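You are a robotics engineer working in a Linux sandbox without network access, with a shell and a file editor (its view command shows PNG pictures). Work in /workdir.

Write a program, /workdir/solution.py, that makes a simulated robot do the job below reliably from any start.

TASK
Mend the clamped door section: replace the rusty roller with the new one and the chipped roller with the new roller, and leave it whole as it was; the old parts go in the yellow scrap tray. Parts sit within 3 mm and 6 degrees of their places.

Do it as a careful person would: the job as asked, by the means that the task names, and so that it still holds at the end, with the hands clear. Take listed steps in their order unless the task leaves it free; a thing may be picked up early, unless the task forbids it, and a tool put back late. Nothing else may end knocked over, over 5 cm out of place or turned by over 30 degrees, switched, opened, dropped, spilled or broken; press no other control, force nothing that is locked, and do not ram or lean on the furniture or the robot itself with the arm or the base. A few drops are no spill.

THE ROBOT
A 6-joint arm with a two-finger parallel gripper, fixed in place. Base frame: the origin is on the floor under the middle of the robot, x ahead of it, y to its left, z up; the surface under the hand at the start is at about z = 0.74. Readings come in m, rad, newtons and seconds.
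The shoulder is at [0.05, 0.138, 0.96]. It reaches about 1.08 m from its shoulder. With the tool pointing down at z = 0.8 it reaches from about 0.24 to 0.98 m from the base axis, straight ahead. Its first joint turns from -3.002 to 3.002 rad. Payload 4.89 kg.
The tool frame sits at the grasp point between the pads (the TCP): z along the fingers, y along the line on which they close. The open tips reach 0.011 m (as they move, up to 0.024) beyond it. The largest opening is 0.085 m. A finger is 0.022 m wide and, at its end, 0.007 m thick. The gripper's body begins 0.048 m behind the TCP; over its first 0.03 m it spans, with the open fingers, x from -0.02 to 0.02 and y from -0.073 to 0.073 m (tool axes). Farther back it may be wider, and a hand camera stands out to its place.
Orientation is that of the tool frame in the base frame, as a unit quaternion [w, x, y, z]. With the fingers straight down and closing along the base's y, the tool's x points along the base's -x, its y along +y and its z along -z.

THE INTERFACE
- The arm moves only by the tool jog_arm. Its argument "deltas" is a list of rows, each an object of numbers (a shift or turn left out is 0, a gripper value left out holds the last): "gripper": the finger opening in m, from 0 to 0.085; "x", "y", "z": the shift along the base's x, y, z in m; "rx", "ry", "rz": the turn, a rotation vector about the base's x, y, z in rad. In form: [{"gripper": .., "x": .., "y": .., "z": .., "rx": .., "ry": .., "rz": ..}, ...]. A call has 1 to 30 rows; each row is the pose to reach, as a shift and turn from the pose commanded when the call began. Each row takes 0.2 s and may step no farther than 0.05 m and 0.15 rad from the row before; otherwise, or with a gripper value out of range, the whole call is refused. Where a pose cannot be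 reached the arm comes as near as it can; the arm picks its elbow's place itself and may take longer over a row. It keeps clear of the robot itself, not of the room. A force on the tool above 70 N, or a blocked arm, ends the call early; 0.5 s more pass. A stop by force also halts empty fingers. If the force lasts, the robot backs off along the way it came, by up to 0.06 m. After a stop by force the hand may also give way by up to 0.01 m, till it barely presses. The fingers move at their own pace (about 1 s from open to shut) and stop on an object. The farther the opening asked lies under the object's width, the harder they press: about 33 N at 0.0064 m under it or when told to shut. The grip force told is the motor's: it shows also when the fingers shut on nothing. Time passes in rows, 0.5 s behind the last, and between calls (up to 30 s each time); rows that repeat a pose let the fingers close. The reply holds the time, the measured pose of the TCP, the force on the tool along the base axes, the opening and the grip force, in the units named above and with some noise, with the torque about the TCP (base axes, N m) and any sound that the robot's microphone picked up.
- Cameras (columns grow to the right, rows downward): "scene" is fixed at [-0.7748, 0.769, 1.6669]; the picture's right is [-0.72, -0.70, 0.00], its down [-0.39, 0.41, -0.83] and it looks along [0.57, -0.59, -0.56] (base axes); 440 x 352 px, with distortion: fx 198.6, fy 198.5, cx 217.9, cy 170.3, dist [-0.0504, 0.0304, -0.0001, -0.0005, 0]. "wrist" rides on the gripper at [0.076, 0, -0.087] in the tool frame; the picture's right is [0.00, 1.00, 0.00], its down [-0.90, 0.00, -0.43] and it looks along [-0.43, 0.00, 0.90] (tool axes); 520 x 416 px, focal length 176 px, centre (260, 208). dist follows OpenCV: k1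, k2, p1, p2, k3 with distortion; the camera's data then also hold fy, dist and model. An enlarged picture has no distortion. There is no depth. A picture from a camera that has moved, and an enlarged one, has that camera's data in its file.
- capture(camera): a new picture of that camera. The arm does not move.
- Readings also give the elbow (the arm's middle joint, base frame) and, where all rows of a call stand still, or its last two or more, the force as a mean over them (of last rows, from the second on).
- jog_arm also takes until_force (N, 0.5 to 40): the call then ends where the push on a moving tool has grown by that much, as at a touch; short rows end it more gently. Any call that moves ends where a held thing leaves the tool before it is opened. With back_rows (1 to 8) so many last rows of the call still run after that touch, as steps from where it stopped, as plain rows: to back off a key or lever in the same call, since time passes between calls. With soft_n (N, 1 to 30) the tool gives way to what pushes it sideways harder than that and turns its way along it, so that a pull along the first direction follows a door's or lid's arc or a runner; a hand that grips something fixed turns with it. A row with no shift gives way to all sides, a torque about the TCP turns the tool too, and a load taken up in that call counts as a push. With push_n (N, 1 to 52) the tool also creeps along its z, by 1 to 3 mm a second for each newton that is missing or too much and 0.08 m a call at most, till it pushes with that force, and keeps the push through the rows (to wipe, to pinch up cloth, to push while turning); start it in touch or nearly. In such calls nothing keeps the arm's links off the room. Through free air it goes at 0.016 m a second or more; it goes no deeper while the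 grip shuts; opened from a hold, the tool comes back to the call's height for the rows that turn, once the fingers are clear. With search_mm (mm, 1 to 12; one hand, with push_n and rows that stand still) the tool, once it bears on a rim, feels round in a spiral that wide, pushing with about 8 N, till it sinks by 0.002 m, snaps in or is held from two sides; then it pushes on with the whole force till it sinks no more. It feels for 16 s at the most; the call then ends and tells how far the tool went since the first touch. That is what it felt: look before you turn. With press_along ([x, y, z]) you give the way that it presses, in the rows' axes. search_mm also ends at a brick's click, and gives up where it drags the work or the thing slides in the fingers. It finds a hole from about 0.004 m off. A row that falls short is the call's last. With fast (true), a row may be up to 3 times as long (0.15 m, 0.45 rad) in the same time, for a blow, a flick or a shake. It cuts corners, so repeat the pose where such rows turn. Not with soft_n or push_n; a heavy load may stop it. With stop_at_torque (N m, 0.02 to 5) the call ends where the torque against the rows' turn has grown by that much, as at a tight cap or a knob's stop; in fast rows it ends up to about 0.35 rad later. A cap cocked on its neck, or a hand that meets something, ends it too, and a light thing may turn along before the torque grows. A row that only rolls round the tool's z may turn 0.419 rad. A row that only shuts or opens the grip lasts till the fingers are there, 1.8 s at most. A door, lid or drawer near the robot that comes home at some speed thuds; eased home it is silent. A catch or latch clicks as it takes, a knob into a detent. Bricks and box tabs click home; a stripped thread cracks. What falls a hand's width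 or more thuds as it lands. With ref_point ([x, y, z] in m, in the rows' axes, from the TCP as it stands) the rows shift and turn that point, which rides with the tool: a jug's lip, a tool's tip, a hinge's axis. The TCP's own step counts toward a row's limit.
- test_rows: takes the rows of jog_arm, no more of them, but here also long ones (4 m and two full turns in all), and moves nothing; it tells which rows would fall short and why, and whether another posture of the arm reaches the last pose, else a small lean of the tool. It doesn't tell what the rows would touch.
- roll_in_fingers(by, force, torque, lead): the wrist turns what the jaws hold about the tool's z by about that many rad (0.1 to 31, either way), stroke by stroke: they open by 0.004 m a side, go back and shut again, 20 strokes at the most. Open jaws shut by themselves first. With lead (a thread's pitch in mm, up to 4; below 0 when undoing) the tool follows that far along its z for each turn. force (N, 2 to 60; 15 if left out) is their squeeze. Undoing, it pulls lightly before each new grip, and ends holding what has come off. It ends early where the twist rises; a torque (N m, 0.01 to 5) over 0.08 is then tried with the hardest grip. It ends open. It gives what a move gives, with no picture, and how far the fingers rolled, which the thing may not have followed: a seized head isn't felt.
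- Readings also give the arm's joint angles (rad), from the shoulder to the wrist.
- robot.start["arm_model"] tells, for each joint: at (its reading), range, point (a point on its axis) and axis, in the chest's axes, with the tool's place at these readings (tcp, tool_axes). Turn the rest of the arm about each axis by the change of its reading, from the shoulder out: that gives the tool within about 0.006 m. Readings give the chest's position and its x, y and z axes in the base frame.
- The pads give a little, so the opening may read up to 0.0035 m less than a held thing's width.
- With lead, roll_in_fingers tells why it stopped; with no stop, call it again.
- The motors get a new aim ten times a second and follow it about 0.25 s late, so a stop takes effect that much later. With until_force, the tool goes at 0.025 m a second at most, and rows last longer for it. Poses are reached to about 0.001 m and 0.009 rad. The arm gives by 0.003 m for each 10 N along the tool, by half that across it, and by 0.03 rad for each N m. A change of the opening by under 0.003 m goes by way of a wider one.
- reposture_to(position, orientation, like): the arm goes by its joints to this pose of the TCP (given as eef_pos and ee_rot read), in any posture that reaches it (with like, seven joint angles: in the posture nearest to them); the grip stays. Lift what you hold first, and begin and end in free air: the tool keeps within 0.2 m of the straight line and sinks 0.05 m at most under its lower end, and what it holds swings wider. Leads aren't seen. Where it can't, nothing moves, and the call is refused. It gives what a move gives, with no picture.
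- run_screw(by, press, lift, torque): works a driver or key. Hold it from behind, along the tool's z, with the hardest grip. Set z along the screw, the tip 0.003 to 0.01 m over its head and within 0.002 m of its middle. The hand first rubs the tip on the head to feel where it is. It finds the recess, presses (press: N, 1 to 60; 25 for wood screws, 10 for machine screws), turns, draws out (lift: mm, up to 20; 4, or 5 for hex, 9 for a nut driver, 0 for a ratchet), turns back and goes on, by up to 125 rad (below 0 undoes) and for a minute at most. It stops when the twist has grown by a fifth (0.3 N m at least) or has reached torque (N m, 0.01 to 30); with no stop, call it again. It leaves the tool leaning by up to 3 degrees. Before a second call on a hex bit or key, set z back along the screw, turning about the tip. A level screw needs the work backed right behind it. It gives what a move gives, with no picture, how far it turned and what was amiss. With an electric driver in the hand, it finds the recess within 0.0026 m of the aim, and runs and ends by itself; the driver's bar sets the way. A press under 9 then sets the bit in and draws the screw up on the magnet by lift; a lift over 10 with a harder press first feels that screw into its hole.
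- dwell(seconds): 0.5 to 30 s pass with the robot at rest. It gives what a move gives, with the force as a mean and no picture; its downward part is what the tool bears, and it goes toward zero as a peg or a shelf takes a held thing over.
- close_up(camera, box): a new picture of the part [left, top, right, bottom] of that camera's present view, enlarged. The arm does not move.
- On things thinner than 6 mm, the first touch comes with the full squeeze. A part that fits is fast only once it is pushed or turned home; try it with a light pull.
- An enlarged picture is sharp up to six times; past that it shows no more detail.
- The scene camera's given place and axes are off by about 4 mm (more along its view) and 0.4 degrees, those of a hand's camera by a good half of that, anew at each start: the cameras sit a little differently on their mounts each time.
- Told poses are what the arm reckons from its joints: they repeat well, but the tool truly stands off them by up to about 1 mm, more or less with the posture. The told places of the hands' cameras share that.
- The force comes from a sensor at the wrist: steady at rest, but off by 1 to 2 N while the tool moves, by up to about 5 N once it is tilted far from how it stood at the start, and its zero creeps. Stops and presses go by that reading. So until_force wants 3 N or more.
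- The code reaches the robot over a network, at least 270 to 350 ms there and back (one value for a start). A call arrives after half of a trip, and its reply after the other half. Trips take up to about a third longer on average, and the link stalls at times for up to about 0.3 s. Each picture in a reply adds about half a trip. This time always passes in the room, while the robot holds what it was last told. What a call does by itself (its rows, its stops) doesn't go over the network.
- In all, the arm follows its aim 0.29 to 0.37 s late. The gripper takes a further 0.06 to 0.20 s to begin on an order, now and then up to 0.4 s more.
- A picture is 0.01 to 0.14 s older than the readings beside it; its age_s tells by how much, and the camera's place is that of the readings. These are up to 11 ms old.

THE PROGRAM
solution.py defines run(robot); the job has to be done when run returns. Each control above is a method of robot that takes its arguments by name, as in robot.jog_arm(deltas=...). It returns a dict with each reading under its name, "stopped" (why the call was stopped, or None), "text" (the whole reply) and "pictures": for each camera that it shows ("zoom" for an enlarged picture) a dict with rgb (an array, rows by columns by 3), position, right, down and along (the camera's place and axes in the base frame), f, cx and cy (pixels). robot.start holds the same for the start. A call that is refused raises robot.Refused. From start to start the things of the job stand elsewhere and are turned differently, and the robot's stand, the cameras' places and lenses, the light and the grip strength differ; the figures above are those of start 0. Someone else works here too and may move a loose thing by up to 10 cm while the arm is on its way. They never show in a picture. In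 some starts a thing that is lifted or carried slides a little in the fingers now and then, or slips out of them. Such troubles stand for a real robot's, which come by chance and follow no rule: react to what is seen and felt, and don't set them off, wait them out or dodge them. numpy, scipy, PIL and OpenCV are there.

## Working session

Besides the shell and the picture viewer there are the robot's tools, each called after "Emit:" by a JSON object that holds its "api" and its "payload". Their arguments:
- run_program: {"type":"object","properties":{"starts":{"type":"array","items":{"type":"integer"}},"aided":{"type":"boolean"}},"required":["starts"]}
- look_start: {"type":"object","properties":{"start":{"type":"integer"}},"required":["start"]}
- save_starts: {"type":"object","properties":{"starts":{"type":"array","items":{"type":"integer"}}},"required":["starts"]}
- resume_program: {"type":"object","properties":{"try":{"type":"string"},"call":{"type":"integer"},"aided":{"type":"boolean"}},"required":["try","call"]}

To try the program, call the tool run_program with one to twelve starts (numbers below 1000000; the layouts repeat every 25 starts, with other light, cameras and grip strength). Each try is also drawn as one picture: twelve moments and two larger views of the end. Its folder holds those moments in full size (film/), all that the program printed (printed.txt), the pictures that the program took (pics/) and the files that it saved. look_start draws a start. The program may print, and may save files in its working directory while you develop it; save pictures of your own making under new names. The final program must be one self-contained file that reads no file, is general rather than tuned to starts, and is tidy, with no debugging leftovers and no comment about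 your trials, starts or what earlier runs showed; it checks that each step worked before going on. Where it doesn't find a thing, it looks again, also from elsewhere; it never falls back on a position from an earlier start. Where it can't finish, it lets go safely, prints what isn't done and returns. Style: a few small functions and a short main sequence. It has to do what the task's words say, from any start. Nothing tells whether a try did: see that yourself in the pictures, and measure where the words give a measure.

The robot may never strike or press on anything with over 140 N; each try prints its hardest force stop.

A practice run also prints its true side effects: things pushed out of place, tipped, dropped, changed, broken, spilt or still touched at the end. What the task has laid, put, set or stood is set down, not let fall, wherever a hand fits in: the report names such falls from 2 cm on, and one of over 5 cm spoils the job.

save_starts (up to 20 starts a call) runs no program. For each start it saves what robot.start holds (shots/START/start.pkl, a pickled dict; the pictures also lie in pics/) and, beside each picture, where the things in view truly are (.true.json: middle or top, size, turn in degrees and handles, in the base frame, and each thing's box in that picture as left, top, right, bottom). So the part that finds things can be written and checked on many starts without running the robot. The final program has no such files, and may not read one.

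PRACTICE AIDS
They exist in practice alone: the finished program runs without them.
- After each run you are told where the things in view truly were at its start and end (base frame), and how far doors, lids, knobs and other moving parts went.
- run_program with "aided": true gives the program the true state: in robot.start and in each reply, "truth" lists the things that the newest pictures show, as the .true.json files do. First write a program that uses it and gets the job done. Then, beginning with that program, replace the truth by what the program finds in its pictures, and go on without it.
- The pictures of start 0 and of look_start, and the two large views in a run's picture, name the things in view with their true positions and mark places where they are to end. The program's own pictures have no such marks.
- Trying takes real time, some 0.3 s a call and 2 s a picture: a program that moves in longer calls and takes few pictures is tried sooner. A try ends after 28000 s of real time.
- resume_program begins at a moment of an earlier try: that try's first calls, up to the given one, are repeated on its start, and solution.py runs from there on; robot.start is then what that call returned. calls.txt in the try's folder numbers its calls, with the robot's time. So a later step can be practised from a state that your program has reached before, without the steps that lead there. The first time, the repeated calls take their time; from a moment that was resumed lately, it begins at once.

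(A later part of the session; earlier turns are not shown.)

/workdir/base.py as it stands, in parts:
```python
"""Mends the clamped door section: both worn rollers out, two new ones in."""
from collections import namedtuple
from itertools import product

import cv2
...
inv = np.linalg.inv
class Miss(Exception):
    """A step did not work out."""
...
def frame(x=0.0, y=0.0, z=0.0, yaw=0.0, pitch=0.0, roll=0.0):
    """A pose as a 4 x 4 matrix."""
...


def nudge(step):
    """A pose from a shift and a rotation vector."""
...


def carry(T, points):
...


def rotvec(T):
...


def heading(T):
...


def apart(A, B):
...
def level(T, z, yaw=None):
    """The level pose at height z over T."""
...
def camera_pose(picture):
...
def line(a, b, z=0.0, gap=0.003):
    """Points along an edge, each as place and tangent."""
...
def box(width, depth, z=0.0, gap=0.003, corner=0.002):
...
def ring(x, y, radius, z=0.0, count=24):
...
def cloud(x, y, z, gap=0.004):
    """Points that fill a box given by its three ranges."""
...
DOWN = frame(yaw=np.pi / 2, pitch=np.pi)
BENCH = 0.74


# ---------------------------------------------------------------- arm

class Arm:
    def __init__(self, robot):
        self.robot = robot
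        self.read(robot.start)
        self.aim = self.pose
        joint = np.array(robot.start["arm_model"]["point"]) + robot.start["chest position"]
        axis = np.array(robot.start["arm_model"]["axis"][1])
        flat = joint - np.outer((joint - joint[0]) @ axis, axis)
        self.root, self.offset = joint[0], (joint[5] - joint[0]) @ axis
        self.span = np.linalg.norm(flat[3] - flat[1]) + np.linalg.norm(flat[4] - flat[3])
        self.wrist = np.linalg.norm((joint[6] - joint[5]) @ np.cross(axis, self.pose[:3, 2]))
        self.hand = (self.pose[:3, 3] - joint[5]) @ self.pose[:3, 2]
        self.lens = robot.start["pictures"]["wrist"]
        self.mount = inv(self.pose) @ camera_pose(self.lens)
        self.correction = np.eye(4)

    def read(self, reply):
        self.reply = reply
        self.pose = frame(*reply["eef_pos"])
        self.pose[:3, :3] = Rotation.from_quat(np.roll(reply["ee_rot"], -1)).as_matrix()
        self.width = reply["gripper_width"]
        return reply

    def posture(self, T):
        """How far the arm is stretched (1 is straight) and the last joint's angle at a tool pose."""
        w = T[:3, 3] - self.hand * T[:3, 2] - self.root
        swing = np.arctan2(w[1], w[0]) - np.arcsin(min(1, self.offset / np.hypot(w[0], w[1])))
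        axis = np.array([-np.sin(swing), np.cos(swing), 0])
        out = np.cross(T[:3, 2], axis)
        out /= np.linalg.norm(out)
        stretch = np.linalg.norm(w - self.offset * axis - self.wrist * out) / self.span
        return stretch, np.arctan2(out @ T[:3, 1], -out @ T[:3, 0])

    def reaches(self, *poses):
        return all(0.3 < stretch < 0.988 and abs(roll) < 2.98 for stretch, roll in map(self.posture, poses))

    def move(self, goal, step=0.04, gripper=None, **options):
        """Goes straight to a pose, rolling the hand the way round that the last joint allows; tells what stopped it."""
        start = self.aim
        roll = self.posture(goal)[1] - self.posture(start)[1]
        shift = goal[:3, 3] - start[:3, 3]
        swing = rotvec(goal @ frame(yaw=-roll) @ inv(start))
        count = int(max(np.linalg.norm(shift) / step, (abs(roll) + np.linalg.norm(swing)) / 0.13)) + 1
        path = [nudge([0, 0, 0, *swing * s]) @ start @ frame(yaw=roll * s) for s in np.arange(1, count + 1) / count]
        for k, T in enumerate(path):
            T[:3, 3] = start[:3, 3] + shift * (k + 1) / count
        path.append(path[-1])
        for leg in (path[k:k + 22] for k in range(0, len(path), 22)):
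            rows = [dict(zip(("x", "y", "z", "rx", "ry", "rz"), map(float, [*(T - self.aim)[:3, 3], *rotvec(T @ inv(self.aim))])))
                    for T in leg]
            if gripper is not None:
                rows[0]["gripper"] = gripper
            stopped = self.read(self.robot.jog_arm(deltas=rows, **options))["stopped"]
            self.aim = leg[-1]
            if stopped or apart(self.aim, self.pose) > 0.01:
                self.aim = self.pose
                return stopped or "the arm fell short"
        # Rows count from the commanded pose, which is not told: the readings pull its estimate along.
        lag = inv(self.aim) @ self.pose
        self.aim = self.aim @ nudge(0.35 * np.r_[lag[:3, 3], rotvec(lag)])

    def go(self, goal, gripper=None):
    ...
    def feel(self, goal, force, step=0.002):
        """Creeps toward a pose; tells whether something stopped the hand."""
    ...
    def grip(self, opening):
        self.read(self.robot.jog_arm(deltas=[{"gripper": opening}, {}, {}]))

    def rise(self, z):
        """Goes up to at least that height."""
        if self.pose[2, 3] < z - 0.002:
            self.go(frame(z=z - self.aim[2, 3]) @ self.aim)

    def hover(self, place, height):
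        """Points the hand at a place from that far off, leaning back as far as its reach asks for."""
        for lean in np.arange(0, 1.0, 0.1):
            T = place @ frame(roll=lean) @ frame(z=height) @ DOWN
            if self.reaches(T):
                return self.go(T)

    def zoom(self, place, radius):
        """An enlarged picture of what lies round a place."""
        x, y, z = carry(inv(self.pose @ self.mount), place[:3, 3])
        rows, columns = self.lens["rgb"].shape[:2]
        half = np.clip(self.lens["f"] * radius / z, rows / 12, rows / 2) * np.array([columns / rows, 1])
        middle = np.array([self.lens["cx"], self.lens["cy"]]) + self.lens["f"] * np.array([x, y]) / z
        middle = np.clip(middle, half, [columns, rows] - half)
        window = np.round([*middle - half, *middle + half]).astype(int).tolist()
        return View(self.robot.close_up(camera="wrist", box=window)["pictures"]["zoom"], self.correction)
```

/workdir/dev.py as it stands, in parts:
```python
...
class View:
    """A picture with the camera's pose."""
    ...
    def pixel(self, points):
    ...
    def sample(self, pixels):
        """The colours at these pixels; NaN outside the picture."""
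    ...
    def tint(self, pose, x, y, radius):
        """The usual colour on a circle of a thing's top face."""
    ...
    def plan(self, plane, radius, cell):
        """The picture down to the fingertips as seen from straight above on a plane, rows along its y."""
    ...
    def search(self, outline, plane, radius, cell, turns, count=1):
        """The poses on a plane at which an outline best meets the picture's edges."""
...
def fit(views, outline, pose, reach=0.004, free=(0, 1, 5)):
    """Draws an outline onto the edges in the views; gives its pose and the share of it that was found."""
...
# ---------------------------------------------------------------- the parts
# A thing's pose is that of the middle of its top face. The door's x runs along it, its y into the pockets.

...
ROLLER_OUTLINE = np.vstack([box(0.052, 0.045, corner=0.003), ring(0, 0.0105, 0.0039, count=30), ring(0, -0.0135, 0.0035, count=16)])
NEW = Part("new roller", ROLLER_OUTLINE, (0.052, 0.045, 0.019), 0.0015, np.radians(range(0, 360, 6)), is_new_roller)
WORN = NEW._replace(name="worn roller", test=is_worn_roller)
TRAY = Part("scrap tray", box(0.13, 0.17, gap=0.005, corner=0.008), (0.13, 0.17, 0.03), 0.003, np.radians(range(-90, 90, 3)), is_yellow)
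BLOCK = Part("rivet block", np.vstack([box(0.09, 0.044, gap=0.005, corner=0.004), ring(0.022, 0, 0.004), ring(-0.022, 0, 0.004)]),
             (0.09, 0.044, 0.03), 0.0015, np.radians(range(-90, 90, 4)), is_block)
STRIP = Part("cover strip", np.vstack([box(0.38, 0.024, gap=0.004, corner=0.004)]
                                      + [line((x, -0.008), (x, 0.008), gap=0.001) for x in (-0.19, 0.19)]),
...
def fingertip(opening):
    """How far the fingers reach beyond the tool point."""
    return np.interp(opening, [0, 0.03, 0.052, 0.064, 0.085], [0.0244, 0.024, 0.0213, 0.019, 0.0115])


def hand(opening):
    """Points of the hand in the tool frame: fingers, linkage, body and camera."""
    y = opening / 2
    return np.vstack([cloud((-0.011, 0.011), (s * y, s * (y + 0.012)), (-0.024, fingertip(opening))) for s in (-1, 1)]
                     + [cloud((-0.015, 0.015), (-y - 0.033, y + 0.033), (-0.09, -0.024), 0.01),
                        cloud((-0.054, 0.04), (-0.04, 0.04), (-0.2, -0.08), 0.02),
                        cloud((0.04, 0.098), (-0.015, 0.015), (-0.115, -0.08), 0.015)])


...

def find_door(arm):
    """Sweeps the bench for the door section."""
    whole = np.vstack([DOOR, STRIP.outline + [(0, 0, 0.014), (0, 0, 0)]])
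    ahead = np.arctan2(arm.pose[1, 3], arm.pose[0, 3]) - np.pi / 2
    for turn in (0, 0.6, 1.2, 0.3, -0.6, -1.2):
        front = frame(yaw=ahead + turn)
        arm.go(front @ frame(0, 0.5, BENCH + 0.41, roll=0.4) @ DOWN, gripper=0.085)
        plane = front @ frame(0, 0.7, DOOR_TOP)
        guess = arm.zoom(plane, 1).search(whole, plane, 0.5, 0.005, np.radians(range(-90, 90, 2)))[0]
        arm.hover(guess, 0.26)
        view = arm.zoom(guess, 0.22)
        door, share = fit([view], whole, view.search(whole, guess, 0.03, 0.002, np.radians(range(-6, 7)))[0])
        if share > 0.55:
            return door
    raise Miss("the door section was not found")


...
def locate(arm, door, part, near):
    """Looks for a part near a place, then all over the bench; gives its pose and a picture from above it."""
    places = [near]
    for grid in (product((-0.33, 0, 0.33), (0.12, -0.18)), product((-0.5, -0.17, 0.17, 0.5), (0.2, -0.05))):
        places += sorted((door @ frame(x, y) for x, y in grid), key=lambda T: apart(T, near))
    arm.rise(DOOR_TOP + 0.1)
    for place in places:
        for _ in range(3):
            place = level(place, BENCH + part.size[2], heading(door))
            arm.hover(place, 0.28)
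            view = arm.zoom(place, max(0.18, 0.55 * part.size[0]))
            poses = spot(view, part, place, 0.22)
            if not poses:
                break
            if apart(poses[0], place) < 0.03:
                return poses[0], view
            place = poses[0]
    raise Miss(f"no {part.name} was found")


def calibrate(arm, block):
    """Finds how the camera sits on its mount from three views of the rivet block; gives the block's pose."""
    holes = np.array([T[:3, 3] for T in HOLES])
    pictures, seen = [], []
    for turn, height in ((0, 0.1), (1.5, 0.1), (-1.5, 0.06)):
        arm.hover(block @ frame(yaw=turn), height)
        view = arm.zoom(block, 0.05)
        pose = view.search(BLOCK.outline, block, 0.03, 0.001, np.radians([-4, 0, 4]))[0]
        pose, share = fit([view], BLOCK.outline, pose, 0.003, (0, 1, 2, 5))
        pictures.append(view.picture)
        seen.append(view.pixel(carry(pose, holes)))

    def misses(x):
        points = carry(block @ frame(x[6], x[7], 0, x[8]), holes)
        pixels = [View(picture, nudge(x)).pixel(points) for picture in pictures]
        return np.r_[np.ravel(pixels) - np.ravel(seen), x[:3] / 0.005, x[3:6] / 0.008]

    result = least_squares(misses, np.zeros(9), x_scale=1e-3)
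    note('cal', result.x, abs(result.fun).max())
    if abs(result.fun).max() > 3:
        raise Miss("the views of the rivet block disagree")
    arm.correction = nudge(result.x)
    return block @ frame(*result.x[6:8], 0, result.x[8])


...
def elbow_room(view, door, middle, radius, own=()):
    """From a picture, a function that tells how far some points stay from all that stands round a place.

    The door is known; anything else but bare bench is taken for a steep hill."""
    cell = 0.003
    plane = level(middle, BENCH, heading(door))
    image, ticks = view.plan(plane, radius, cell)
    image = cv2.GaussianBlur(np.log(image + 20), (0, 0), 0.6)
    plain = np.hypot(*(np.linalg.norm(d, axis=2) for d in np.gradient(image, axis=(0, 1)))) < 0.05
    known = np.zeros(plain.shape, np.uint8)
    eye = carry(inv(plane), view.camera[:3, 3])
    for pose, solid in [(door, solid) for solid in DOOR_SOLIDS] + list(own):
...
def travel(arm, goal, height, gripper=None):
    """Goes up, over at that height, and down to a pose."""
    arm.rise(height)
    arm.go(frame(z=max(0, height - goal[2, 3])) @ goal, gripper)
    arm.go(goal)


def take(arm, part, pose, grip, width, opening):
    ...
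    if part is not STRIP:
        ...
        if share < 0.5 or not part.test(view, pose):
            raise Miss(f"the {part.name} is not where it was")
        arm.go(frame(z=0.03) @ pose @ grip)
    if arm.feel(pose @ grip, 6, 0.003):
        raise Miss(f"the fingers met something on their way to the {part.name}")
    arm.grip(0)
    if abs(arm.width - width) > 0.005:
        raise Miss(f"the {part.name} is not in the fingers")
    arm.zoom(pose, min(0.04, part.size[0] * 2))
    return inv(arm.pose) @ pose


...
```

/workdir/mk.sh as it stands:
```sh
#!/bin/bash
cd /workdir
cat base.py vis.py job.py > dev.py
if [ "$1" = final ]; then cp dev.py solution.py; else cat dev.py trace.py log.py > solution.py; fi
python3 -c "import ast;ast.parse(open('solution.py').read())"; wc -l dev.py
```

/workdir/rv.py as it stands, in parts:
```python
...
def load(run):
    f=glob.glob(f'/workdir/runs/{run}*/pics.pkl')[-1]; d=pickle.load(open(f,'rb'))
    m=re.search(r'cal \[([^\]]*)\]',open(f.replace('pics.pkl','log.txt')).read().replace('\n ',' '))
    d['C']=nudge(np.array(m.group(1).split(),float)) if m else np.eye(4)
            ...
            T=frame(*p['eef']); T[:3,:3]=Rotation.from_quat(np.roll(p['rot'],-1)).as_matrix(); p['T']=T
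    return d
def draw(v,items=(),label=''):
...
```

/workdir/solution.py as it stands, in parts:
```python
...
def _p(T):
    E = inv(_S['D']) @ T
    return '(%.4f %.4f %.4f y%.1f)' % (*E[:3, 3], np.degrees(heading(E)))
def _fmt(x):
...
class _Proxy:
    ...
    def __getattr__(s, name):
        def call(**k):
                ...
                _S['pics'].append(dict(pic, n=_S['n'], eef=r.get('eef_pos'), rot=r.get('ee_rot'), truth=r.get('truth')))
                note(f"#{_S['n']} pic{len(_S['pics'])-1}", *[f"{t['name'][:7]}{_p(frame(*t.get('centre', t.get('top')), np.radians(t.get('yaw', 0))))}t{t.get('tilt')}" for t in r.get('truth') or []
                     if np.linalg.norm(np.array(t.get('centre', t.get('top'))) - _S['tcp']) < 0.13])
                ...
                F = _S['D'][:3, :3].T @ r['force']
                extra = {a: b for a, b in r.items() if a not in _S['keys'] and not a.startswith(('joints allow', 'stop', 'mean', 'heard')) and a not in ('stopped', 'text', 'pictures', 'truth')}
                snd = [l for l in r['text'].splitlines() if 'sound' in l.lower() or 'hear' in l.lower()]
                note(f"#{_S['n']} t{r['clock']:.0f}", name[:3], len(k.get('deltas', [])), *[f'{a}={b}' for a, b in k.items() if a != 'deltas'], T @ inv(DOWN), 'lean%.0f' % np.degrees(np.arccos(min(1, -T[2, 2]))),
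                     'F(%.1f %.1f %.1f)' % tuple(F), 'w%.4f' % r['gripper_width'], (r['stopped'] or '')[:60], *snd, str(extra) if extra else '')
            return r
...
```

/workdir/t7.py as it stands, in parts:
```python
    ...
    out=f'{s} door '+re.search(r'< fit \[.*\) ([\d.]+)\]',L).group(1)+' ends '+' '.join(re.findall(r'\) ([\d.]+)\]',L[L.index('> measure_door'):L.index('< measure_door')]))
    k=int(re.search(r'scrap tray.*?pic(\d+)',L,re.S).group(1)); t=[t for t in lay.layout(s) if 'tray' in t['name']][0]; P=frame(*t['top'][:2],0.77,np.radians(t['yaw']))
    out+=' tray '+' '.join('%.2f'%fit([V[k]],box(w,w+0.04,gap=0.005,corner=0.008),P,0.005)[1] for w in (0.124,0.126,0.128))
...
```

```bash
cd /workdir && cp job.py job0.py && cp base.py base1.py && python3 - <<'E'
s=open('base.py').read()
s=s.replace("from collections import namedtuple\nfrom itertools import product\n","from dataclasses import dataclass, replace\nfrom itertools import product\nfrom types import SimpleNamespace\n")
a=s.index("class Arm:"); b=s.index("    def posture(self, T):")
s=s[:a]+'''class Arm:
    """The robot's controls in terms of poses. `load` is the part in the fingers, `hold` its pose in the tool frame."""

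    def __init__(self, robot):
        self.robot, self.load, self.hold, self.snapped = robot, None, None, False
        self.read(robot.start)
        self.aim = self.pose
        joint = np.array(robot.start["arm_model"]["point"]) + robot.start["chest position"]
        axis = np.array(robot.start["arm_model"]["axis"][1])
        flat = joint - np.outer((joint - joint[0]) @ axis, axis)
        self.root, self.offset = joint[0], (joint[5] - joint[0]) @ axis
        self.span = np.linalg.norm(flat[3] - flat[1]) + np.linalg.norm(flat[4] - flat[3])
        self.wrist = np.linalg.norm((joint[6] - joint[5]) @ np.cross(axis, self.pose[:3, 2]))
        self.hand = (self.pose[:3, 3] - joint[5]) @ self.pose[:3, 2]
        self.lens = robot.start["pictures"]["wrist"]
        self.mount = inv(self.pose) @ camera_pose(self.lens)
        self.correction = np.eye(4)

    def read(self, reply):
        """Takes in a reply, keeps track of the load and notices its loss; tells what stopped the call."""
        self.pose = frame(*reply["eef_pos"])
        self.pose[:3, :3] = Rotation.from_quat(np.roll(reply["ee_rot"], -1)).as_matrix()
        self.width = reply["gripper_width"]
        self.snapped |= "snap" in reply.get("text", "")
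        if self.load:
            self.load.pose = self.pose @ self.hold
            if self.width < self.load.width - 0.008 or "left the tool" in reply["text"]:
                name, self.load, self.aim = self.load.name, None, self.pose
                raise Miss(f"the {name} slipped out of the fingers")
        return reply.get("stopped")

'''+s[b:]
s=s.replace('''stopped = self.read(self.robot.jog_arm(deltas=rows, **options))["stopped"]''','''stopped = self.read(self.robot.jog_arm(deltas=rows, **options))''')
s=s.replace('''        lag = inv(self.aim) @ self.pose
        self.aim = self.aim @ nudge(0.35 * np.r_[lag[:3, 3], rotvec(lag)])
''','''        if apart(self.aim, self.pose) < 0.002:
            lag = inv(self.aim) @ self.pose
            self.aim = self.aim @ nudge(0.35 * np.r_[lag[:3, 3], rotvec(lag)])
''')
s=s.replace('''        self.read(self.robot.jog_arm(deltas=[{"gripper": opening}, {}, {}]))
''','''        self.read(self.robot.jog_arm(deltas=[{"gripper": opening}, {}, {}]))

    def release(self):
        self.load = None
        self.grip(min(0.085, self.width + PLAY))

    def feel_round(self, force):
        """Spirals on a rim till the held tip finds its hole, and pushes it in."""
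        self.read(self.robot.jog_arm(deltas=[{}] * 3, push_n=force, search_mm=6))
        self.aim = self.pose
''')
s=s.replace('''        """Points the hand at a place from that far off, leaning back as far as its reach asks for."""
        for lean in np.arange(0, 1.0, 0.1):
            T = place @ frame(roll=lean) @ frame(z=height) @ DOWN''','''        """Points the hand at a place from that high above it, leaning back as far as its reach asks for."""
        for lean in np.arange(0, 1.0, 0.1):
            T = place @ frame(roll=lean) @ frame(z=height / np.cos(lean)) @ DOWN''')
s=s.replace("BENCH = 0.74\n","BENCH = 0.74\n# How much wider than a part the fingers open round it.\nPLAY = 0.014\n")
open('base.py','w').write(s)
E
cat > job.py <<'E'


# ---------------------------------------------------------------- the parts
# A thing's pose is that of the middle of its top face. The door's x runs along it, its y into the pockets.

@dataclass(eq=False)
class Part:
    """How a thing is known in a picture, how wide it is in the fingers, and where it was last seen or held."""
    name: str
    outline: np.ndarray
    size: tuple
    cell: float
    turns: object
    test: object
    width: float = 0.0
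    pose: np.ndarray = None

    @property
    def body(self):
        x, y, z = self.size
        return np.array([(-x / 2, x / 2), (-y / 2, y / 2), (-z, 0)])


def yellow(colours):
    red, green, blue = np.transpose(colours)
    return (green > 1.5 * blue) & (red > 0.85 * green) & (red < 1.6 * green)


def is_new_roller(view, pose):
    """Bare metal, with a dark rivet hole and a brass axle."""
    face, hole, axle = view.tint(pose, 0, 0, 0.02), view.tint(pose, 0, 0.0105, 0.0028), view.tint(pose, 0, -0.0135, 0.0015)
    warmth = (axle[0] / axle[2]) / (face[0] / face[2])
    return face.max() < 1.4 * face.min() and hole.sum() < 0.62 * face.sum() and 1.5 < warmth < 3


def is_worn_roller(view, pose):
    face, hole = view.tint(pose, 0, 0, 0.02), view.tint(pose, 0, 0.0105, 0.0028)
    return hole.sum() < 0.8 * face.sum() and not is_new_roller(view, pose)


def is_tray(view, pose):
    return yellow(view.sample(view.pixel(carry(pose, box(0.11, 0.15, -0.01)[:, 0])))).mean() > 0.6


def is_block(view, pose):
    """Wood with two dark holes."""
    face = view.tint(pose, 0, 0, 0.012)
    return face[0] > 1.2 * face[2] and all(view.tint(pose, x, 0, 0.0025).sum() < 0.7 * face.sum() for x in HOLES)


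def is_rivet(view, pose):
    return yellow(view.tint(pose, 0, 0, 0.003))


def by_outline_alone(view, pose):
    return True


HOLES = (-0.022, 0.022)
HALF_ROUND = np.radians(range(-90, 90, 2))
NEW = Part("new roller", np.vstack([box(0.052, 0.045, corner=0.003), ring(0, 0.0105, 0.0039, count=30),
                                    ring(0, -0.0135, 0.0035, count=16)]),
           (0.052, 0.045, 0.019), 0.0015, np.radians(range(0, 360, 6)), is_new_roller, 0.052)
WORN = replace(NEW, name="worn roller", test=is_worn_roller)
TRAY = Part("scrap tray", box(0.124, 0.164, gap=0.005, corner=0.008), (0.124, 0.164, 0.03), 0.003, HALF_ROUND, is_tray)
BLOCK = Part("rivet block", np.vstack([box(0.09, 0.044, gap=0.005, corner=0.004)] + [ring(x, 0, 0.004) for x in HOLES]),
             (0.09, 0.044, 0.03), 0.0015, HALF_ROUND[::2], is_block)
STRIP = Part("cover strip", np.vstack([box(0.38, 0.024, gap=0.004, corner=0.004)]
                                      + [line((x, -0.008), (x, 0.008), gap=0.001) for x in (-0.19, 0.19)]),
             (0.38, 0.024, 0.014), 0.003, np.radians(range(-90, 90)), by_outline_alone, 0.024)
RIVET = Part("rivet", ring(0, 0, 0.0055), (0.014, 0.014, 0.037), 0.0005, [0], is_rivet, 0.014)
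DOOR = Part("door section", np.vstack(
    [STRIP.outline + [(0, 0, 0.014), (0, 0, 0)], line((-0.23, -0.021), (0.23, -0.021), gap=0.006)]
    + [edge for s in (-1, 1) for edge in (
        line((s * 0.23, -0.021), (s * 0.23, 0.024), gap=0.002), line((s * 0.204, 0.024), (s * 0.23, 0.024)),
        line((s * 0.204, 0.024), (s * 0.204, 0.038), gap=0.002), line((s * 0.12, 0.038), (s * 0.204, 0.038)),
        line((s * 0.067, 0.027), (s * 0.067, 0.07), 0.005), line((s * 0.093, 0.027), (s * 0.093, 0.07), 0.005))]),
    (0.46, 0.06, 0.052), 0.003, np.radians(range(-20, 21)), by_outline_alone)
DOOR_TOP = BENCH + DOOR.size[2]
# The height at which the hand and what it holds pass over the door.
CLEAR = DOOR_TOP + 0.06
# The door with its strip, clamps, feet and rollers, as boxes.
DOOR_SOLIDS = np.array([[(-0.23, 0.23), (-0.021, 0.024), (-0.03, 0)], [(-0.204, 0.204), (-0.021, 0.038), (-0.03, 0)],
                        [(-0.19, 0.19), (-0.012, 0.012), (0, 0.014)]]
                       + [[(x - 0.013, x + 0.013), (0.027, 0.072), (-0.03, 0.013)] for x in (-0.08, 0.08)]
                       + [[(x - 0.04, x + 0.04), (-0.025, 0.08), (-0.052, -0.027)] for x in (-0.08, 0.08)]
                       + [[(x - 0.026, x + 0.026), (-0.043, 0), (-0.024, -0.005)] for x in (-0.165, 0.165)])
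# The tool's pose on a part.
STRIP_GRIP = frame(z=0.012, yaw=np.pi / 2) @ DOWN
RIVET_GRIP = frame(z=0.0155) @ DOWN
WHEEL_GRIP = frame(0, -0.0235, 0.0045) @ DOWN


def fingertip(opening):
    """How far the fingers reach beyond the tool point."""
    return np.interp(opening, [0, 0.03, 0.052, 0.064, 0.085], [0.0244, 0.024, 0.0213, 0.019, 0.0115])


def hand(opening):
    """Points of the hand in the tool frame: fingers, linkage, body and camera."""
    y = opening / 2
    return np.vstack([cloud((-0.011, 0.011), (s * y, s * (y + 0.012)), (-0.024, fingertip(opening))) for s in (-1, 1)]
                     + [cloud((-0.015, 0.015), (-y - 0.033, y + 0.033), (-0.09, -0.024), 0.01),
                        cloud((-0.054, 0.04), (-0.04, 0.04), (-0.2, -0.08), 0.02),
                        cloud((0.04, 0.098), (-0.015, 0.015), (-0.115, -0.08), 0.015)])


# ---------------------------------------------------------------- finding things

def spot(view, part, near, radius):
    """The pose of the nearest such part that a picture shows round a place, or None."""
    found = [fit([view], part.outline, guess, 2 * part.cell)
             for guess in view.search(part.outline, near, radius, part.cell, part.turns, 4)]
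    return min((pose for pose, share in found if share > 0.6 and part.test(view, pose)),
               key=lambda T: apart(T, near), default=None)


def look(arm, part, place):
    """Follows up a part seen round a place; gives a picture from right above it, or None."""
    for _ in range(3):
        arm.hover(place, BENCH + 0.3 - place[2, 3])
        view = arm.zoom(place, max(0.2, 0.55 * part.size[0]))
        pose = spot(view, part, place, 0.22)
        if pose is None:
            return None
        if apart(pose, place) < 0.03:
            part.pose = pose
            return view
        place = level(pose, place[2, 3], heading(place))


def locate(arm, door, part):
    """Looks for a part where it was last, then all over the bench; gives a picture from above it."""
    x, y, _ = carry(inv(door), part.pose[:3, 3])
    places = [(part.pose, DOOR_TOP)] if abs(x) < 0.23 and -0.021 < y < 0.038 else []
    places.append((part.pose, BENCH))
    for grid in (product((-0.33, 0, 0.33), (0.12, -0.18)), product((-0.5, -0.17, 0.17, 0.5), (0.2, -0.05))):
        places += sorted(((door @ frame(x, y), BENCH) for x, y in grid), key=lambda place: apart(place[0], part.pose))
    arm.rise(CLEAR + 0.04)
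    for place, ground in places:
        view = look(arm, part, level(place, ground + part.size[2], heading(door)))
        if view:
            return view
    raise Miss(f"no {part.name} was found")


def find_door(arm):
    """Sweeps the bench for the door section; gives its rough pose."""
    door = replace(DOOR)
    x, y, _ = arm.pose[:3, 3] - arm.root
    arm.rise(BENCH + 0.3)
    for bearing in sorted((-1.0, -0.5, 0, 0.5, 1.0), key=lambda bearing: abs(bearing - np.arctan2(y, x))):
        front = frame(*arm.root[:2], 0, bearing - np.pi / 2)
        arm.move(front @ frame(0, 0.5, BENCH + 0.41, roll=0.35) @ DOWN, gripper=0.085)
        plane = front @ frame(0, 0.65, DOOR_TOP)
        if look(arm, door, arm.zoom(plane, 1).search(door.outline, plane, 0.45, 0.005, HALF_ROUND)[0]):
            return door.pose
    raise Miss("the door section was not found")


def calibrate(arm, block):
    """Finds how the camera sits on its mount from three views of the rivet block; gives the block's pose."""
    holes = [(x, 0, 0) for x in HOLES]
    pictures, seen = [], []
    for turn, height in ((0, 0.1), (1.5, 0.1), (-1.5, 0.06)):
        arm.hover(block @ frame(yaw=turn), height)
        view = arm.zoom(block, 0.05)
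        pose = view.search(BLOCK.outline, block, 0.03, 0.001, np.radians([-4, 0, 4]))[0]
        pose, _ = fit([view], BLOCK.outline, pose, 0.003, (0, 1, 2, 5))
        pictures.append(view.picture)
        seen.append(view.pixel(carry(pose, holes)))

    def misses(x):
        points = carry(block @ frame(x[6], x[7], 0, x[8]), holes)
        pixels = [View(picture, nudge(x)).pixel(points) for picture in pictures]
        return np.r_[np.ravel(pixels) - np.ravel(seen), x[:3] / 0.005, x[3:6] / 0.008]

    result = least_squares(misses, np.zeros(9), x_scale=1e-3)
    if abs(result.fun).max() > 4:
        raise Miss("the views of the rivet block disagree")
    arm.correction = nudge(result.x)
    return block @ frame(*result.x[6:8], 0, result.x[8])


def measure(arm, part, guess, reach):
    """The exact pose of the strip or the door, and the close pictures of its ends from which it comes."""
    arm.rise(CLEAR + 0.04)
    views = []
    for end in sorted((guess @ frame(x) for x in (-0.18, 0.18)), key=lambda T: apart(T, arm.pose)):
        arm.hover(end, 0.1)
        views.append(arm.zoom(end, 0.06))
    pose, share = fit(views, part.outline, guess, reach)
    if share < 0.7:
        raise Miss(f"the ends of the {part.name} are not where they should be")
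    return pose, views


def recheck(arm, part):
    """A last look at a small part from just above it."""
    view = arm.zoom(part.pose, 0.7 * part.size[0])
    pose, share = fit([view], part.outline, part.pose, 0.003, (0, 1, 5) if len(part.turns) > 1 else (0, 1))
    if share < 0.5 or not part.test(view, pose):
        raise Miss(f"the {part.name} is not where it was")
    part.pose = pose


def seen_hold(arm):
    """The load's pose in the tool frame, as the camera sees it."""
    pose, _ = fit([arm.zoom(arm.load.pose, 0.04)], arm.load.outline, arm.load.pose, 0.003)
    return inv(arm.pose) @ pose


# ---------------------------------------------------------------- room for the hand

def elbow_room(view, door, middle, radius, own=()):
    """From a picture, a function that tells how far some points stay from all that stands round a place.

    The door is known; anything else but bare bench and the own (pose, box) pairs is taken for a steep hill."""
    cell = 0.003
    plane = level(middle, BENCH, heading(door))
    image, ticks = view.plan(plane, radius, cell)
    image = cv2.GaussianBlur(np.log(image + 20), (0, 0), 0.6)
    plain = np.hypot(*(np.linalg.norm(d, axis=2) for d in np.gradient(image, axis=(0, 1)))) < 0.05
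    known = np.zeros(plain.shape, np.uint8)
    eye = carry(inv(plane), view.camera[:3, 3])
    for pose, solid in [(door, solid) for solid in DOOR_SOLIDS] + list(own):
        rays = carry(inv(plane) @ pose, list(product(*solid))) - eye
        shade = eye[:2] - rays[:, :2] * eye[2] / rays[:, 2:]
        cv2.fillConvexPoly(known, cv2.convexHull(np.round((shade - ticks[0]) / cell).astype(np.int32)), 1)
    known = ndimage.distance_transform_edt(known == 0) < 5
    blobs, _ = ndimage.label(~(plain | known), np.ones((3, 3)))
    plain |= np.bincount(blobs.ravel())[blobs] < 12
    labels, _ = ndimage.label(ndimage.binary_opening(plain, iterations=2))
    central = labels[np.hypot(*np.meshgrid(ticks, ticks)) < radius / 2]
    bare = labels == np.bincount(central[central > 0], minlength=1).argmax()
    beside = cell * (ndimage.distance_transform_edt(bare) - ndimage.distance_transform_edt(~bare))

    def clearance(points):
        x, y, z = carry(inv(plane), points).T
        side = ndimage.map_coordinates(beside, (np.array([y, x]) - ticks[0]) / cell, order=1, mode="nearest")
        local = carry(inv(door), points)[:, None]
        gaps = np.maximum(DOOR_SOLIDS[..., 0] - local, local - DOOR_SOLIDS[..., 1]).max(2)
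        return min(gaps.min(), np.maximum(side, side + (z - 0.02) / 3).min())
    return clearance


def roomiest(arm, clearance, points, options, enough):
    """Of (tool pose, cost) pairs, the pose in reach that leaves the points on the tool most room for its cost."""
    def merit(option):
        T, cost = option
        room = clearance(carry(T, points))
        return min(room, enough) + 4 * min(room, 0.003) - cost - 0.0003 * abs(arm.posture(T)[1])

    options = [(T, cost) for T, cost in options if arm.reaches(T, frame(z=0.16) @ T)]
    if not options:
        raise Miss("the place is out of reach")
    return max(options, key=merit)[0]


def free_place(arm, door, part, grip, wish, turns=(0,)):
    """A pose for a part on bare bench before the door, near the wished place."""
    middle = level(door @ frame(wish[0] / 2, -0.18), BENCH + part.size[2])
    arm.rise(CLEAR + 0.04)
    arm.hover(middle, 0.28)
    clearance = elbow_room(arm.zoom(middle, 0.3), door, middle, 0.36)
    points = np.vstack([hand(0.07), carry(inv(grip), cloud(*part.body, 0.01))])
    options = [(level(door @ frame(x, y, 0, turn), middle[2, 3]) @ grip, 0.05 * np.hypot(x - wish[0], y - wish[1]) + 0.005 * abs(turn))
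               for x in np.arange(-0.24, 0.25, 0.03) for y in np.arange(-0.29, -0.08, 0.02) for turn in turns]
    return roomiest(arm, clearance, points, options, 0.035) @ inv(grip)


def loose_grip(arm, clearance, roller):
    """The grip on a loose roller for which there is most room."""
    opening = roller.width + PLAY
    ways = [(y, turn, 0.08 * abs(y)) for y in (-0.026, -0.02, -0.01, 0, 0.01, 0.02) for turn in (0, np.pi)]
    ways += [(-0.005, turn, 0.003) for turn in (-np.pi / 2, np.pi / 2)]
    options = [(roller.pose @ frame(0, y, 0.011 * abs(lean) - 0.015, turn, roll=lean) @ frame(z=fingertip(opening)) @ DOWN,
                cost + 0.005 * abs(lean)) for y, turn, cost in ways for lean in np.arange(-0.6, 0.61, 0.15)]
    return inv(roller.pose) @ roomiest(arm, clearance, hand(opening), options, 0.012)


def covered(view, pose):
    """How much of the tray's floor under a roller's pose is hidden by something."""
    points = carry(pose, cloud((-0.02, 0.02), (-0.02, 0.02), (-0.008, -0.008)))
    return 1 - yellow(view.sample(view.pixel(points))).mean()


def tray_place(arm, site):
    """A pose in the free half of the tray, tipped up as far as the arm's reach asks for."""
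    view = locate(arm, site.door, site.tray)
    flat = min((site.tray.pose @ frame(0, y, -0.007) for y in (0.033, -0.031)), key=lambda T: max(covered(view, T), 0.2))
    heel = frame(0, -0.0225, -0.019)
    for lean in np.arange(0, 0.9, 0.05):
        pose = flat @ heel @ frame(roll=lean) @ inv(heel)
        if arm.reaches(pose @ WHEEL_GRIP, frame(z=0.09) @ pose @ WHEEL_GRIP):
            return pose
    raise Miss("the scrap tray is out of reach")


# ---------------------------------------------------------------- handling

def travel(arm, goal, height=CLEAR, gripper=None):
    """Goes up, over at that height, and down to a pose."""
    arm.rise(height)
    arm.go(frame(z=max(0, height - goal[2, 3])) @ goal, gripper)
    arm.go(goal)


def take(arm, part, grip, last_look=True):
    """Comes down on a part and grips it."""
    travel(arm, frame(z=0.035) @ part.pose @ grip, gripper=part.width + PLAY)
    if last_look:
        recheck(arm, part)
        arm.go(frame(z=0.03) @ part.pose @ grip)
    if arm.feel(part.pose @ grip, 6, 0.003):
        raise Miss(f"the fingers met something on their way to the {part.name}")
    arm.grip(0)
    if abs(arm.width - part.width) > 0.005:
        raise Miss(f"the {part.name} is not in the fingers")
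    arm.load, arm.hold = part, inv(arm.pose) @ part.pose


def pull(arm, goal, step):
    """Draws the load out of its seat, and lets go of it if it is stuck."""
    if arm.feel(goal, 35, step):
        name = arm.load.name
        arm.release()
        raise Miss(f"the {name} is stuck")


def set_down(arm, pose):
    """Lowers the load to a pose till it bears on something, and lets go."""
    goal = pose @ inv(arm.hold)
    travel(arm, frame(z=0.025) @ goal)
    if not arm.feel(frame(z=-0.012) @ goal, 3, 0.0015):
        raise Miss(f"the {arm.load.name} found nothing to rest on")
    arm.release()
    arm.rise(CLEAR)


def take_strip(arm, site):
    if apart(site.strip.pose, site.strip_seat) > 0.002:
        locate(arm, site.door, site.strip)
        site.strip.pose, _ = measure(arm, site.strip, site.strip.pose, 0.003)
    take(arm, site.strip, STRIP_GRIP, last_look=False)
    pull(arm, frame(z=0.02) @ arm.aim, 0.003)


def take_loose_roller(arm, site, roller, pocket):
    """Takes a roller by its wheel end; one that lies elsewhere or askew is first laid before the pocket."""
    for _ in range(3):
        view = locate(arm, site.door, roller)
        clearance = elbow_room(view, site.door, roller.pose, 0.16, [(roller.pose, roller.body + [(0, 0), (-0.01, 0), (0, 0)])])
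        off, tool = inv(pocket) @ roller.pose, roller.pose @ WHEEL_GRIP
        if (abs(off[0, 3]) < 0.2 and off[1, 3] < 0 and abs(heading(off)) < 0.9 and arm.reaches(tool)
                and clearance(carry(tool, hand(roller.width + PLAY))) > 0.006):
            return take(arm, roller, WHEEL_GRIP)
        grip = loose_grip(arm, clearance, roller)
        place = free_place(arm, site.door, roller, grip, ((inv(site.door) @ pocket)[0, 3], -0.12), (0, -0.8, 0.8, -1.6, 1.6))
        arm.go(frame(z=0.16) @ roller.pose @ grip, roller.width + PLAY)
        take(arm, roller, grip)
        set_down(arm, place)
    raise Miss(f"the {roller.name} could not be laid ready")


def move_rivet(arm, start, hole, force):
    """Takes a rivet from one hole and pushes it into another; tells whether it snapped home."""
    if not arm.load:
        take(arm, replace(RIVET, pose=start), RIVET_GRIP)
        pull(arm, frame(z=0.03) @ arm.aim, 0.004)
    goal = hole @ inv(arm.hold)
    travel(arm, frame(z=0.034) @ goal, CLEAR + 0.015)
    arm.snapped = False
    arm.feel(frame(z=-0.008) @ goal, force)
    if arm.pose[2, 3] > goal[2, 3] + 0.008:
        arm.feel_round(12)
    if arm.pose[2, 3] > goal[2, 3] + 0.008:
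        raise Miss("the rivet did not go into its hole")
    return arm.snapped


def let_go(arm, site):
    """Puts down safely what is still held."""
    if arm.load and arm.load.name == RIVET.name:
        move_rivet(arm, None, site.stand, 5)
    elif arm.load is site.strip:
        set_down(arm, site.parking)
    elif arm.load:
        set_down(arm, free_place(arm, site.door, arm.load, inv(arm.hold), ((inv(site.door) @ arm.pose)[0, 3], -0.12)))
    arm.release()


# ---------------------------------------------------------------- the steps
# Each step can be begun again after a miss, with or without its part in the fingers.

def survey(arm, site):
    """Finds the door, the rivet block and the rusty end."""
    door = find_door(arm)
    block = replace(BLOCK, pose=door @ frame(-0.3, -0.05))
    locate(arm, door, block)
    site.stand = calibrate(arm, block.pose) @ frame(HOLES[1], 0, 0.011)
    site.door, views = measure(arm, DOOR, door, 0.008)
    site.strip_seat = site.door @ frame(z=0.014)
    site.strip.pose, site.tray.pose = site.strip_seat, site.door @ frame(0.3)

    def redness(pocket):
        red, green, _ = min(views, key=lambda view: apart(view.camera, pocket)).tint(pocket, 0, -0.0165, 0.004)
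        return red / green

    pockets = sorted((site.door @ frame(x, -0.0105, -0.005) for x in (-0.165, 0.165)), key=redness, reverse=True)
    for end, pocket in zip(site.ends, pockets):
        end.pocket, end.rivet_seat = pocket, pocket @ frame(0, 0.0105, 0.016)
        end.worn.pose, end.new.pose = pocket, site.door @ frame(-0.25, 0.1)


def park_strip(arm, site):
    if not arm.load:
        site.parking = free_place(arm, site.door, STRIP, STRIP_GRIP, (0, -0.26))
        take_strip(arm, site)
    set_down(arm, site.parking)


def park_rivet(arm, site, end):
    move_rivet(arm, end.rivet_seat, site.stand, 5)
    arm.release()


def scrap_roller(arm, site, end):
    place = tray_place(arm, site)
    if not arm.load and apart(end.worn.pose, end.pocket) < 0.025:
        take(arm, end.worn, WHEEL_GRIP, last_look=False)
        pull(arm, end.pocket @ frame(y=-0.045) @ inv(arm.hold), 0.003)
    elif not arm.load:
        take_loose_roller(arm, site, end.worn, end.pocket)
    travel(arm, frame(z=0.08) @ place @ inv(arm.hold))
    tray = site.tray.pose
    if apart(arm.zoom(tray, 0.2).search(TRAY.outline, tray, 0.05, 0.002, [0])[0], tray) > 0.007:
        raise Miss("the scrap tray has moved")
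    set_down(arm, place)
    view = locate(arm, site.door, site.tray)
    if covered(view, site.tray.pose @ inv(tray) @ level(place, tray[2, 3] - 0.007)) < 0.4:
        raise Miss(f"the {end.worn.name} is not in the tray")


def insert_roller(arm, site, end):
    if arm.load:
        let_go(arm, site)
    take_loose_roller(arm, site, end.new, end.pocket)
    gripped = seen_hold(arm)
    mouth = end.pocket @ frame(y=-0.04) @ inv(arm.hold)
    travel(arm, mouth, end.pocket[2, 3] + 0.01)
    if apart(seen_hold(arm), gripped) > 0.0008:
        raise Miss("the new roller has slid in the fingers")
    for lift in (0.0004, 0.0011, -0.0003, 0.0018, -0.001):
        arm.go(frame(z=lift) @ mouth)
        arm.feel(end.pocket @ frame(0, 0.004, lift) @ inv(arm.hold), 6, 0.0025)
        if (inv(end.pocket) @ end.new.pose)[1, 3] > -0.002:
            return arm.release()
    arm.go(mouth)
    raise Miss("the new roller did not go into its pocket")


def refit_rivet(arm, site, end):
    if not move_rivet(arm, site.stand, end.rivet_seat, 20):
        raise Miss("the rivet did not snap home")
    arm.release()


def refit_strip(arm, site):
    if arm.load:
        let_go(arm, site)
    take_strip(arm, site)
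    goal = site.strip_seat @ inv(arm.hold)
    travel(arm, frame(z=0.02) @ goal)
    arm.snapped = False
    arm.feel(frame(z=-0.008) @ goal, 12, 0.0015)
    if not arm.snapped:
        raise Miss("the cover strip did not snap home")
    arm.release()
    site.strip.pose, _ = measure(arm, site.strip, site.strip_seat, 0.004)
    if apart(site.strip.pose, site.strip_seat) > 0.002:
        raise Miss("the cover strip sits askew")


def withdraw(arm, site):
    let_go(arm, site)
    arm.rise(BENCH + 0.3)


def insist(arm, site, step, *arguments):
    """Tries a step till it works, a few times at most; tells whether it did."""
    for attempt in range(6):
        try:
            if attempt:
                if not arm.load:
                    arm.release()
                arm.rise(CLEAR)
            step(arm, site, *arguments)
            return True
        except (Miss, arm.robot.Refused) as miss:
            print(f"Miss: {miss}")
    return False


def run(robot):
    arm = Arm(robot)
    ends = [SimpleNamespace(worn=replace(WORN, name=f"{flaw} roller"), new=replace(NEW)) for flaw in ("rusty", "chipped")]
    site = SimpleNamespace(ends=ends, strip=replace(STRIP), tray=replace(TRAY))
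    steps = [("find the door section", survey), ("take off the cover strip", park_strip)]
    for end in ends:
        steps += [(f"draw the {end.worn.name}'s rivet", park_rivet, end), (f"put the {end.worn.name} in the tray", scrap_roller, end),
                  ("slide a new roller in", insert_roller, end), ("push its rivet home", refit_rivet, end)]
    steps.append(("put the cover strip back", refit_strip))
    while steps and insist(arm, site, *steps[0][1:]):
        steps.pop(0)
    insist(arm, site, withdraw)
    print("Not done: " + "; ".join(step[0] for step in steps) if steps else "The door section is mended.")
E
cat > trace.py <<'E'
_TRACE = 'fit find_door locate calibrate measure seen_hold free_place loose_grip covered tray_place take set_down take_strip take_loose_roller move_rivet let_go survey park_strip park_rivet scrap_roller insert_roller refit_rivet refit_strip'.split()
E
cat > log.py <<'E'


# ================= development harness =================
import time as _time, traceback as _tb, pickle as _pk
_LOG = open('log.txt', 'w'); _S = {'D': np.eye(4), 'n': 0, 'depth': 0, 'pics': [], 'arm': None, 'true': {}}
def _p(T):
    E = inv(_S['D']) @ T
    return '(%.4f %.4f %.4f y%.1f)' % (*E[:3, 3], np.degrees(heading(E)))
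def _fmt(x):
    if isinstance(x, np.ndarray) and x.shape == (4, 4): return _p(x) if x[2, 3] > 0.5 else 'rel' + _fmt(np.r_[x[:3, 3]]) + 'lean%.0f' % np.degrees(np.arccos(min(1, abs(x[2, 2]))))
    if isinstance(x, np.ndarray): return np.array2string(x, precision=4, suppress_small=True) if x.size < 10 else '..'
    if isinstance(x, float): return '%.4f' % x
    if hasattr(x, 'name'): return x.name + ('' if x.pose is None else _p(x.pose))
    if isinstance(x, (tuple, list)): return '[' + ' '.join(map(_fmt, x)) + ']' if len(x) < 7 else '[..]'
    return str(x) if isinstance(x, (str, int, bool, type(None), np.bool_)) else '.'
def note(*a):
    print('  ' * _S['depth'] + ' '.join(map(_fmt, a)), file=_LOG, flush=True)
def _true(r, radius):
    return [f"{t['name'][:7]}{_p(frame(*t.get('centre', t.get('top')), np.radians(t.get('yaw', 0))))}t{t.get('tilt')}" for t in r.get('truth') or []
            if t.get('tilt') is not None and np.linalg.norm(np.array(t.get('centre', t.get('top'))) - _S['tcp']) < radius]
class _Proxy:
    def __init__(s, r): s._r = r; s.start = r.start; s.Refused = r.Refused
    def __getattr__(s, name):
        def call(**k):
            r = getattr(s._r, name)(**k); _S['n'] += 1; arm = _S['arm']
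            if name in ('close_up', 'capture'):
                pic = list(r['pictures'].values())[0]
                _S['pics'].append(dict(pic, n=_S['n'], T=arm.pose, C=arm.correction, truth=r.get('truth'), load=arm.load and arm.load.name, hold=arm.hold))
                note(f"#{_S['n']} pic{len(_S['pics'])-1}", *_true(r, 0.1))
                if arm.load and r.get('truth'):
                    P = arm.load.pose
                    near = [t for t in r['truth'] if t.get('tilt') is not None and t['name'].endswith(arm.load.name[-5:]) and np.linalg.norm(np.array(t['centre']) - P[:3, 3]) < 0.04]
                    for t in near: note('HELD', t['name'], carry(inv(P), t['centre']) + [0, 0, arm.load.size[2] / 2], 'tilt', t['tilt'], 'want %.0f' % np.degrees(np.arccos(min(1, P[2, 2]))))
            elif 'eef_pos' in r:
                T = frame(*r['eef_pos']); T[:3, :3] = Rotation.from_quat(np.roll(r['ee_rot'], -1)).as_matrix(); _S['tcp'] = T[:3, 3]
                F = _S['D'][:3, :3].T @ r['force']
                extra = {a: b for a, b in r.items() if a not in _S['keys'] and not a.startswith(('joints allow', 'stop', 'mean', 'heard')) and a not in ('stopped', 'text', 'pictures', 'truth')}
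                snd = [l for l in r['text'].splitlines() if 'sound' in l.lower() or 'hear' in l.lower()]
                note(f"#{_S['n']} t{r['clock']:.0f}", name[:3], len(k.get('deltas', [])), *[f'{a}={b}' for a, b in k.items() if a != 'deltas'], T @ inv(DOWN), 'lean%.0f' % np.degrees(np.arccos(min(1, -T[2, 2]))),
                     'F(%.1f %.1f %.1f)' % tuple(F), 'w%.4f' % r['gripper_width'], (r['stopped'] or '')[:48], *snd, 'EXTRA ' + str(extra) if extra else '')
            return r
        return call
def _wrap(f, name, quiet=False):
    def g(*a, **k):
        if not quiet: note('>', name, *[x for x in a if _fmt(x) != '.'])
        _S['depth'] += 1
        try: r = f(*a, **k)
        except Exception as e:
            _S['depth'] -= 1; note('!', name, repr(e)); raise
        _S['depth'] -= 1
        if name == 'find_door': _S['D'] = level(r, 0)
        if name == 'measure' and a[1] is DOOR: note('door moved by', r[0]); _S['D'] = level(r[0], 0)
        if name == 'calibrate': note('cal', np.r_[a[0].correction[:3, 3], rotvec(a[0].correction)])
        if name == 'locate': note('<', name, a[2])
        elif r is not None: note('<', name, r)
        return r
    return g
for _n in _TRACE: globals()[_n] = _wrap(globals()[_n], _n, _n in ('fit', 'covered', 'seen_hold', 'loose_grip'))
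_init, _feel = Arm.__init__, Arm.feel
def _init2(self, robot): _S['arm'] = self; _init(self, robot)
def _feel2(self, goal, force, step=0.002):
    if self.load and force != 6 and force != 35 and self.robot.start.get('truth') is not None: self.zoom(self.pose @ frame(z=0.025), 0.04)
    return _feel(self, goal, force, step)
Arm.__init__, Arm.feel = _init2, _feel2
_run = run
def run(robot):
    _S['keys'] = set(robot.start); _S['tcp'] = np.array(robot.start['eef_pos'])
    try: _run(_Proxy(robot))
    except Exception: note(_tb.format_exc()); print('CRASH', _tb.format_exc()[-70:].splitlines()[-1])
    _pk.dump({'pics': _S['pics'], 'D': _S['D']}, open('pics.pkl', 'wb'))
E
python3 - <<'E'
s=open('/workdir/rv.py').read()
a=s.index("    m=re.search"); b=s.index("    return d")
s=s[:a]+"""    m=re.search(r'cal \\[([^\\]]*)\\]',open(f.replace('pics.pkl','log.txt')).read().replace('\\n ',' '))
    d['C']=nudge(np.array(m.group(1).split(),float)) if m else np.eye(4)
    d['views']=[View(p,p.get('C',d['C'])) for p in d['pics']]
"""+s[b:]
open('/workdir/rv.py','w').write(s)
E
./mk.sh; python3 - <<'E'
import pickle
s=pickle.load(open('/workdir/shots/0/start.pkl','rb')); print(list(s)); print(repr(s.get('text'))[:300])
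E
```

```text
822 dev.py
['stopped', 'text', 'clock', 'eef_pos', 'ee_rot', 'force', 'torque', 'gripper_width', 'finger_force', 'joint angles', 'elbow', 'chest position', 'chest axes', 'pictures', 'arm_model']
'clock: 0.0\neef_pos: [0.5345, 0.1681, 1.0499]\nee_rot: [0.0, 0.0, 1.0, 0.0]\nforce: [0.0, 0.0, 0.0]\ntorque: [0.0, 0.0, 0.0]\ngripper_width: 0.0851\nfinger_force: 0.1\njoint angles: [0.072, 0.01, 0.0, 1.799, 1.81, 1.571, 0.072]\nelbow: [0.064, 0.0069, 1.3851]\nchest position: [0.0, -0.0002, 0.96]\n
```

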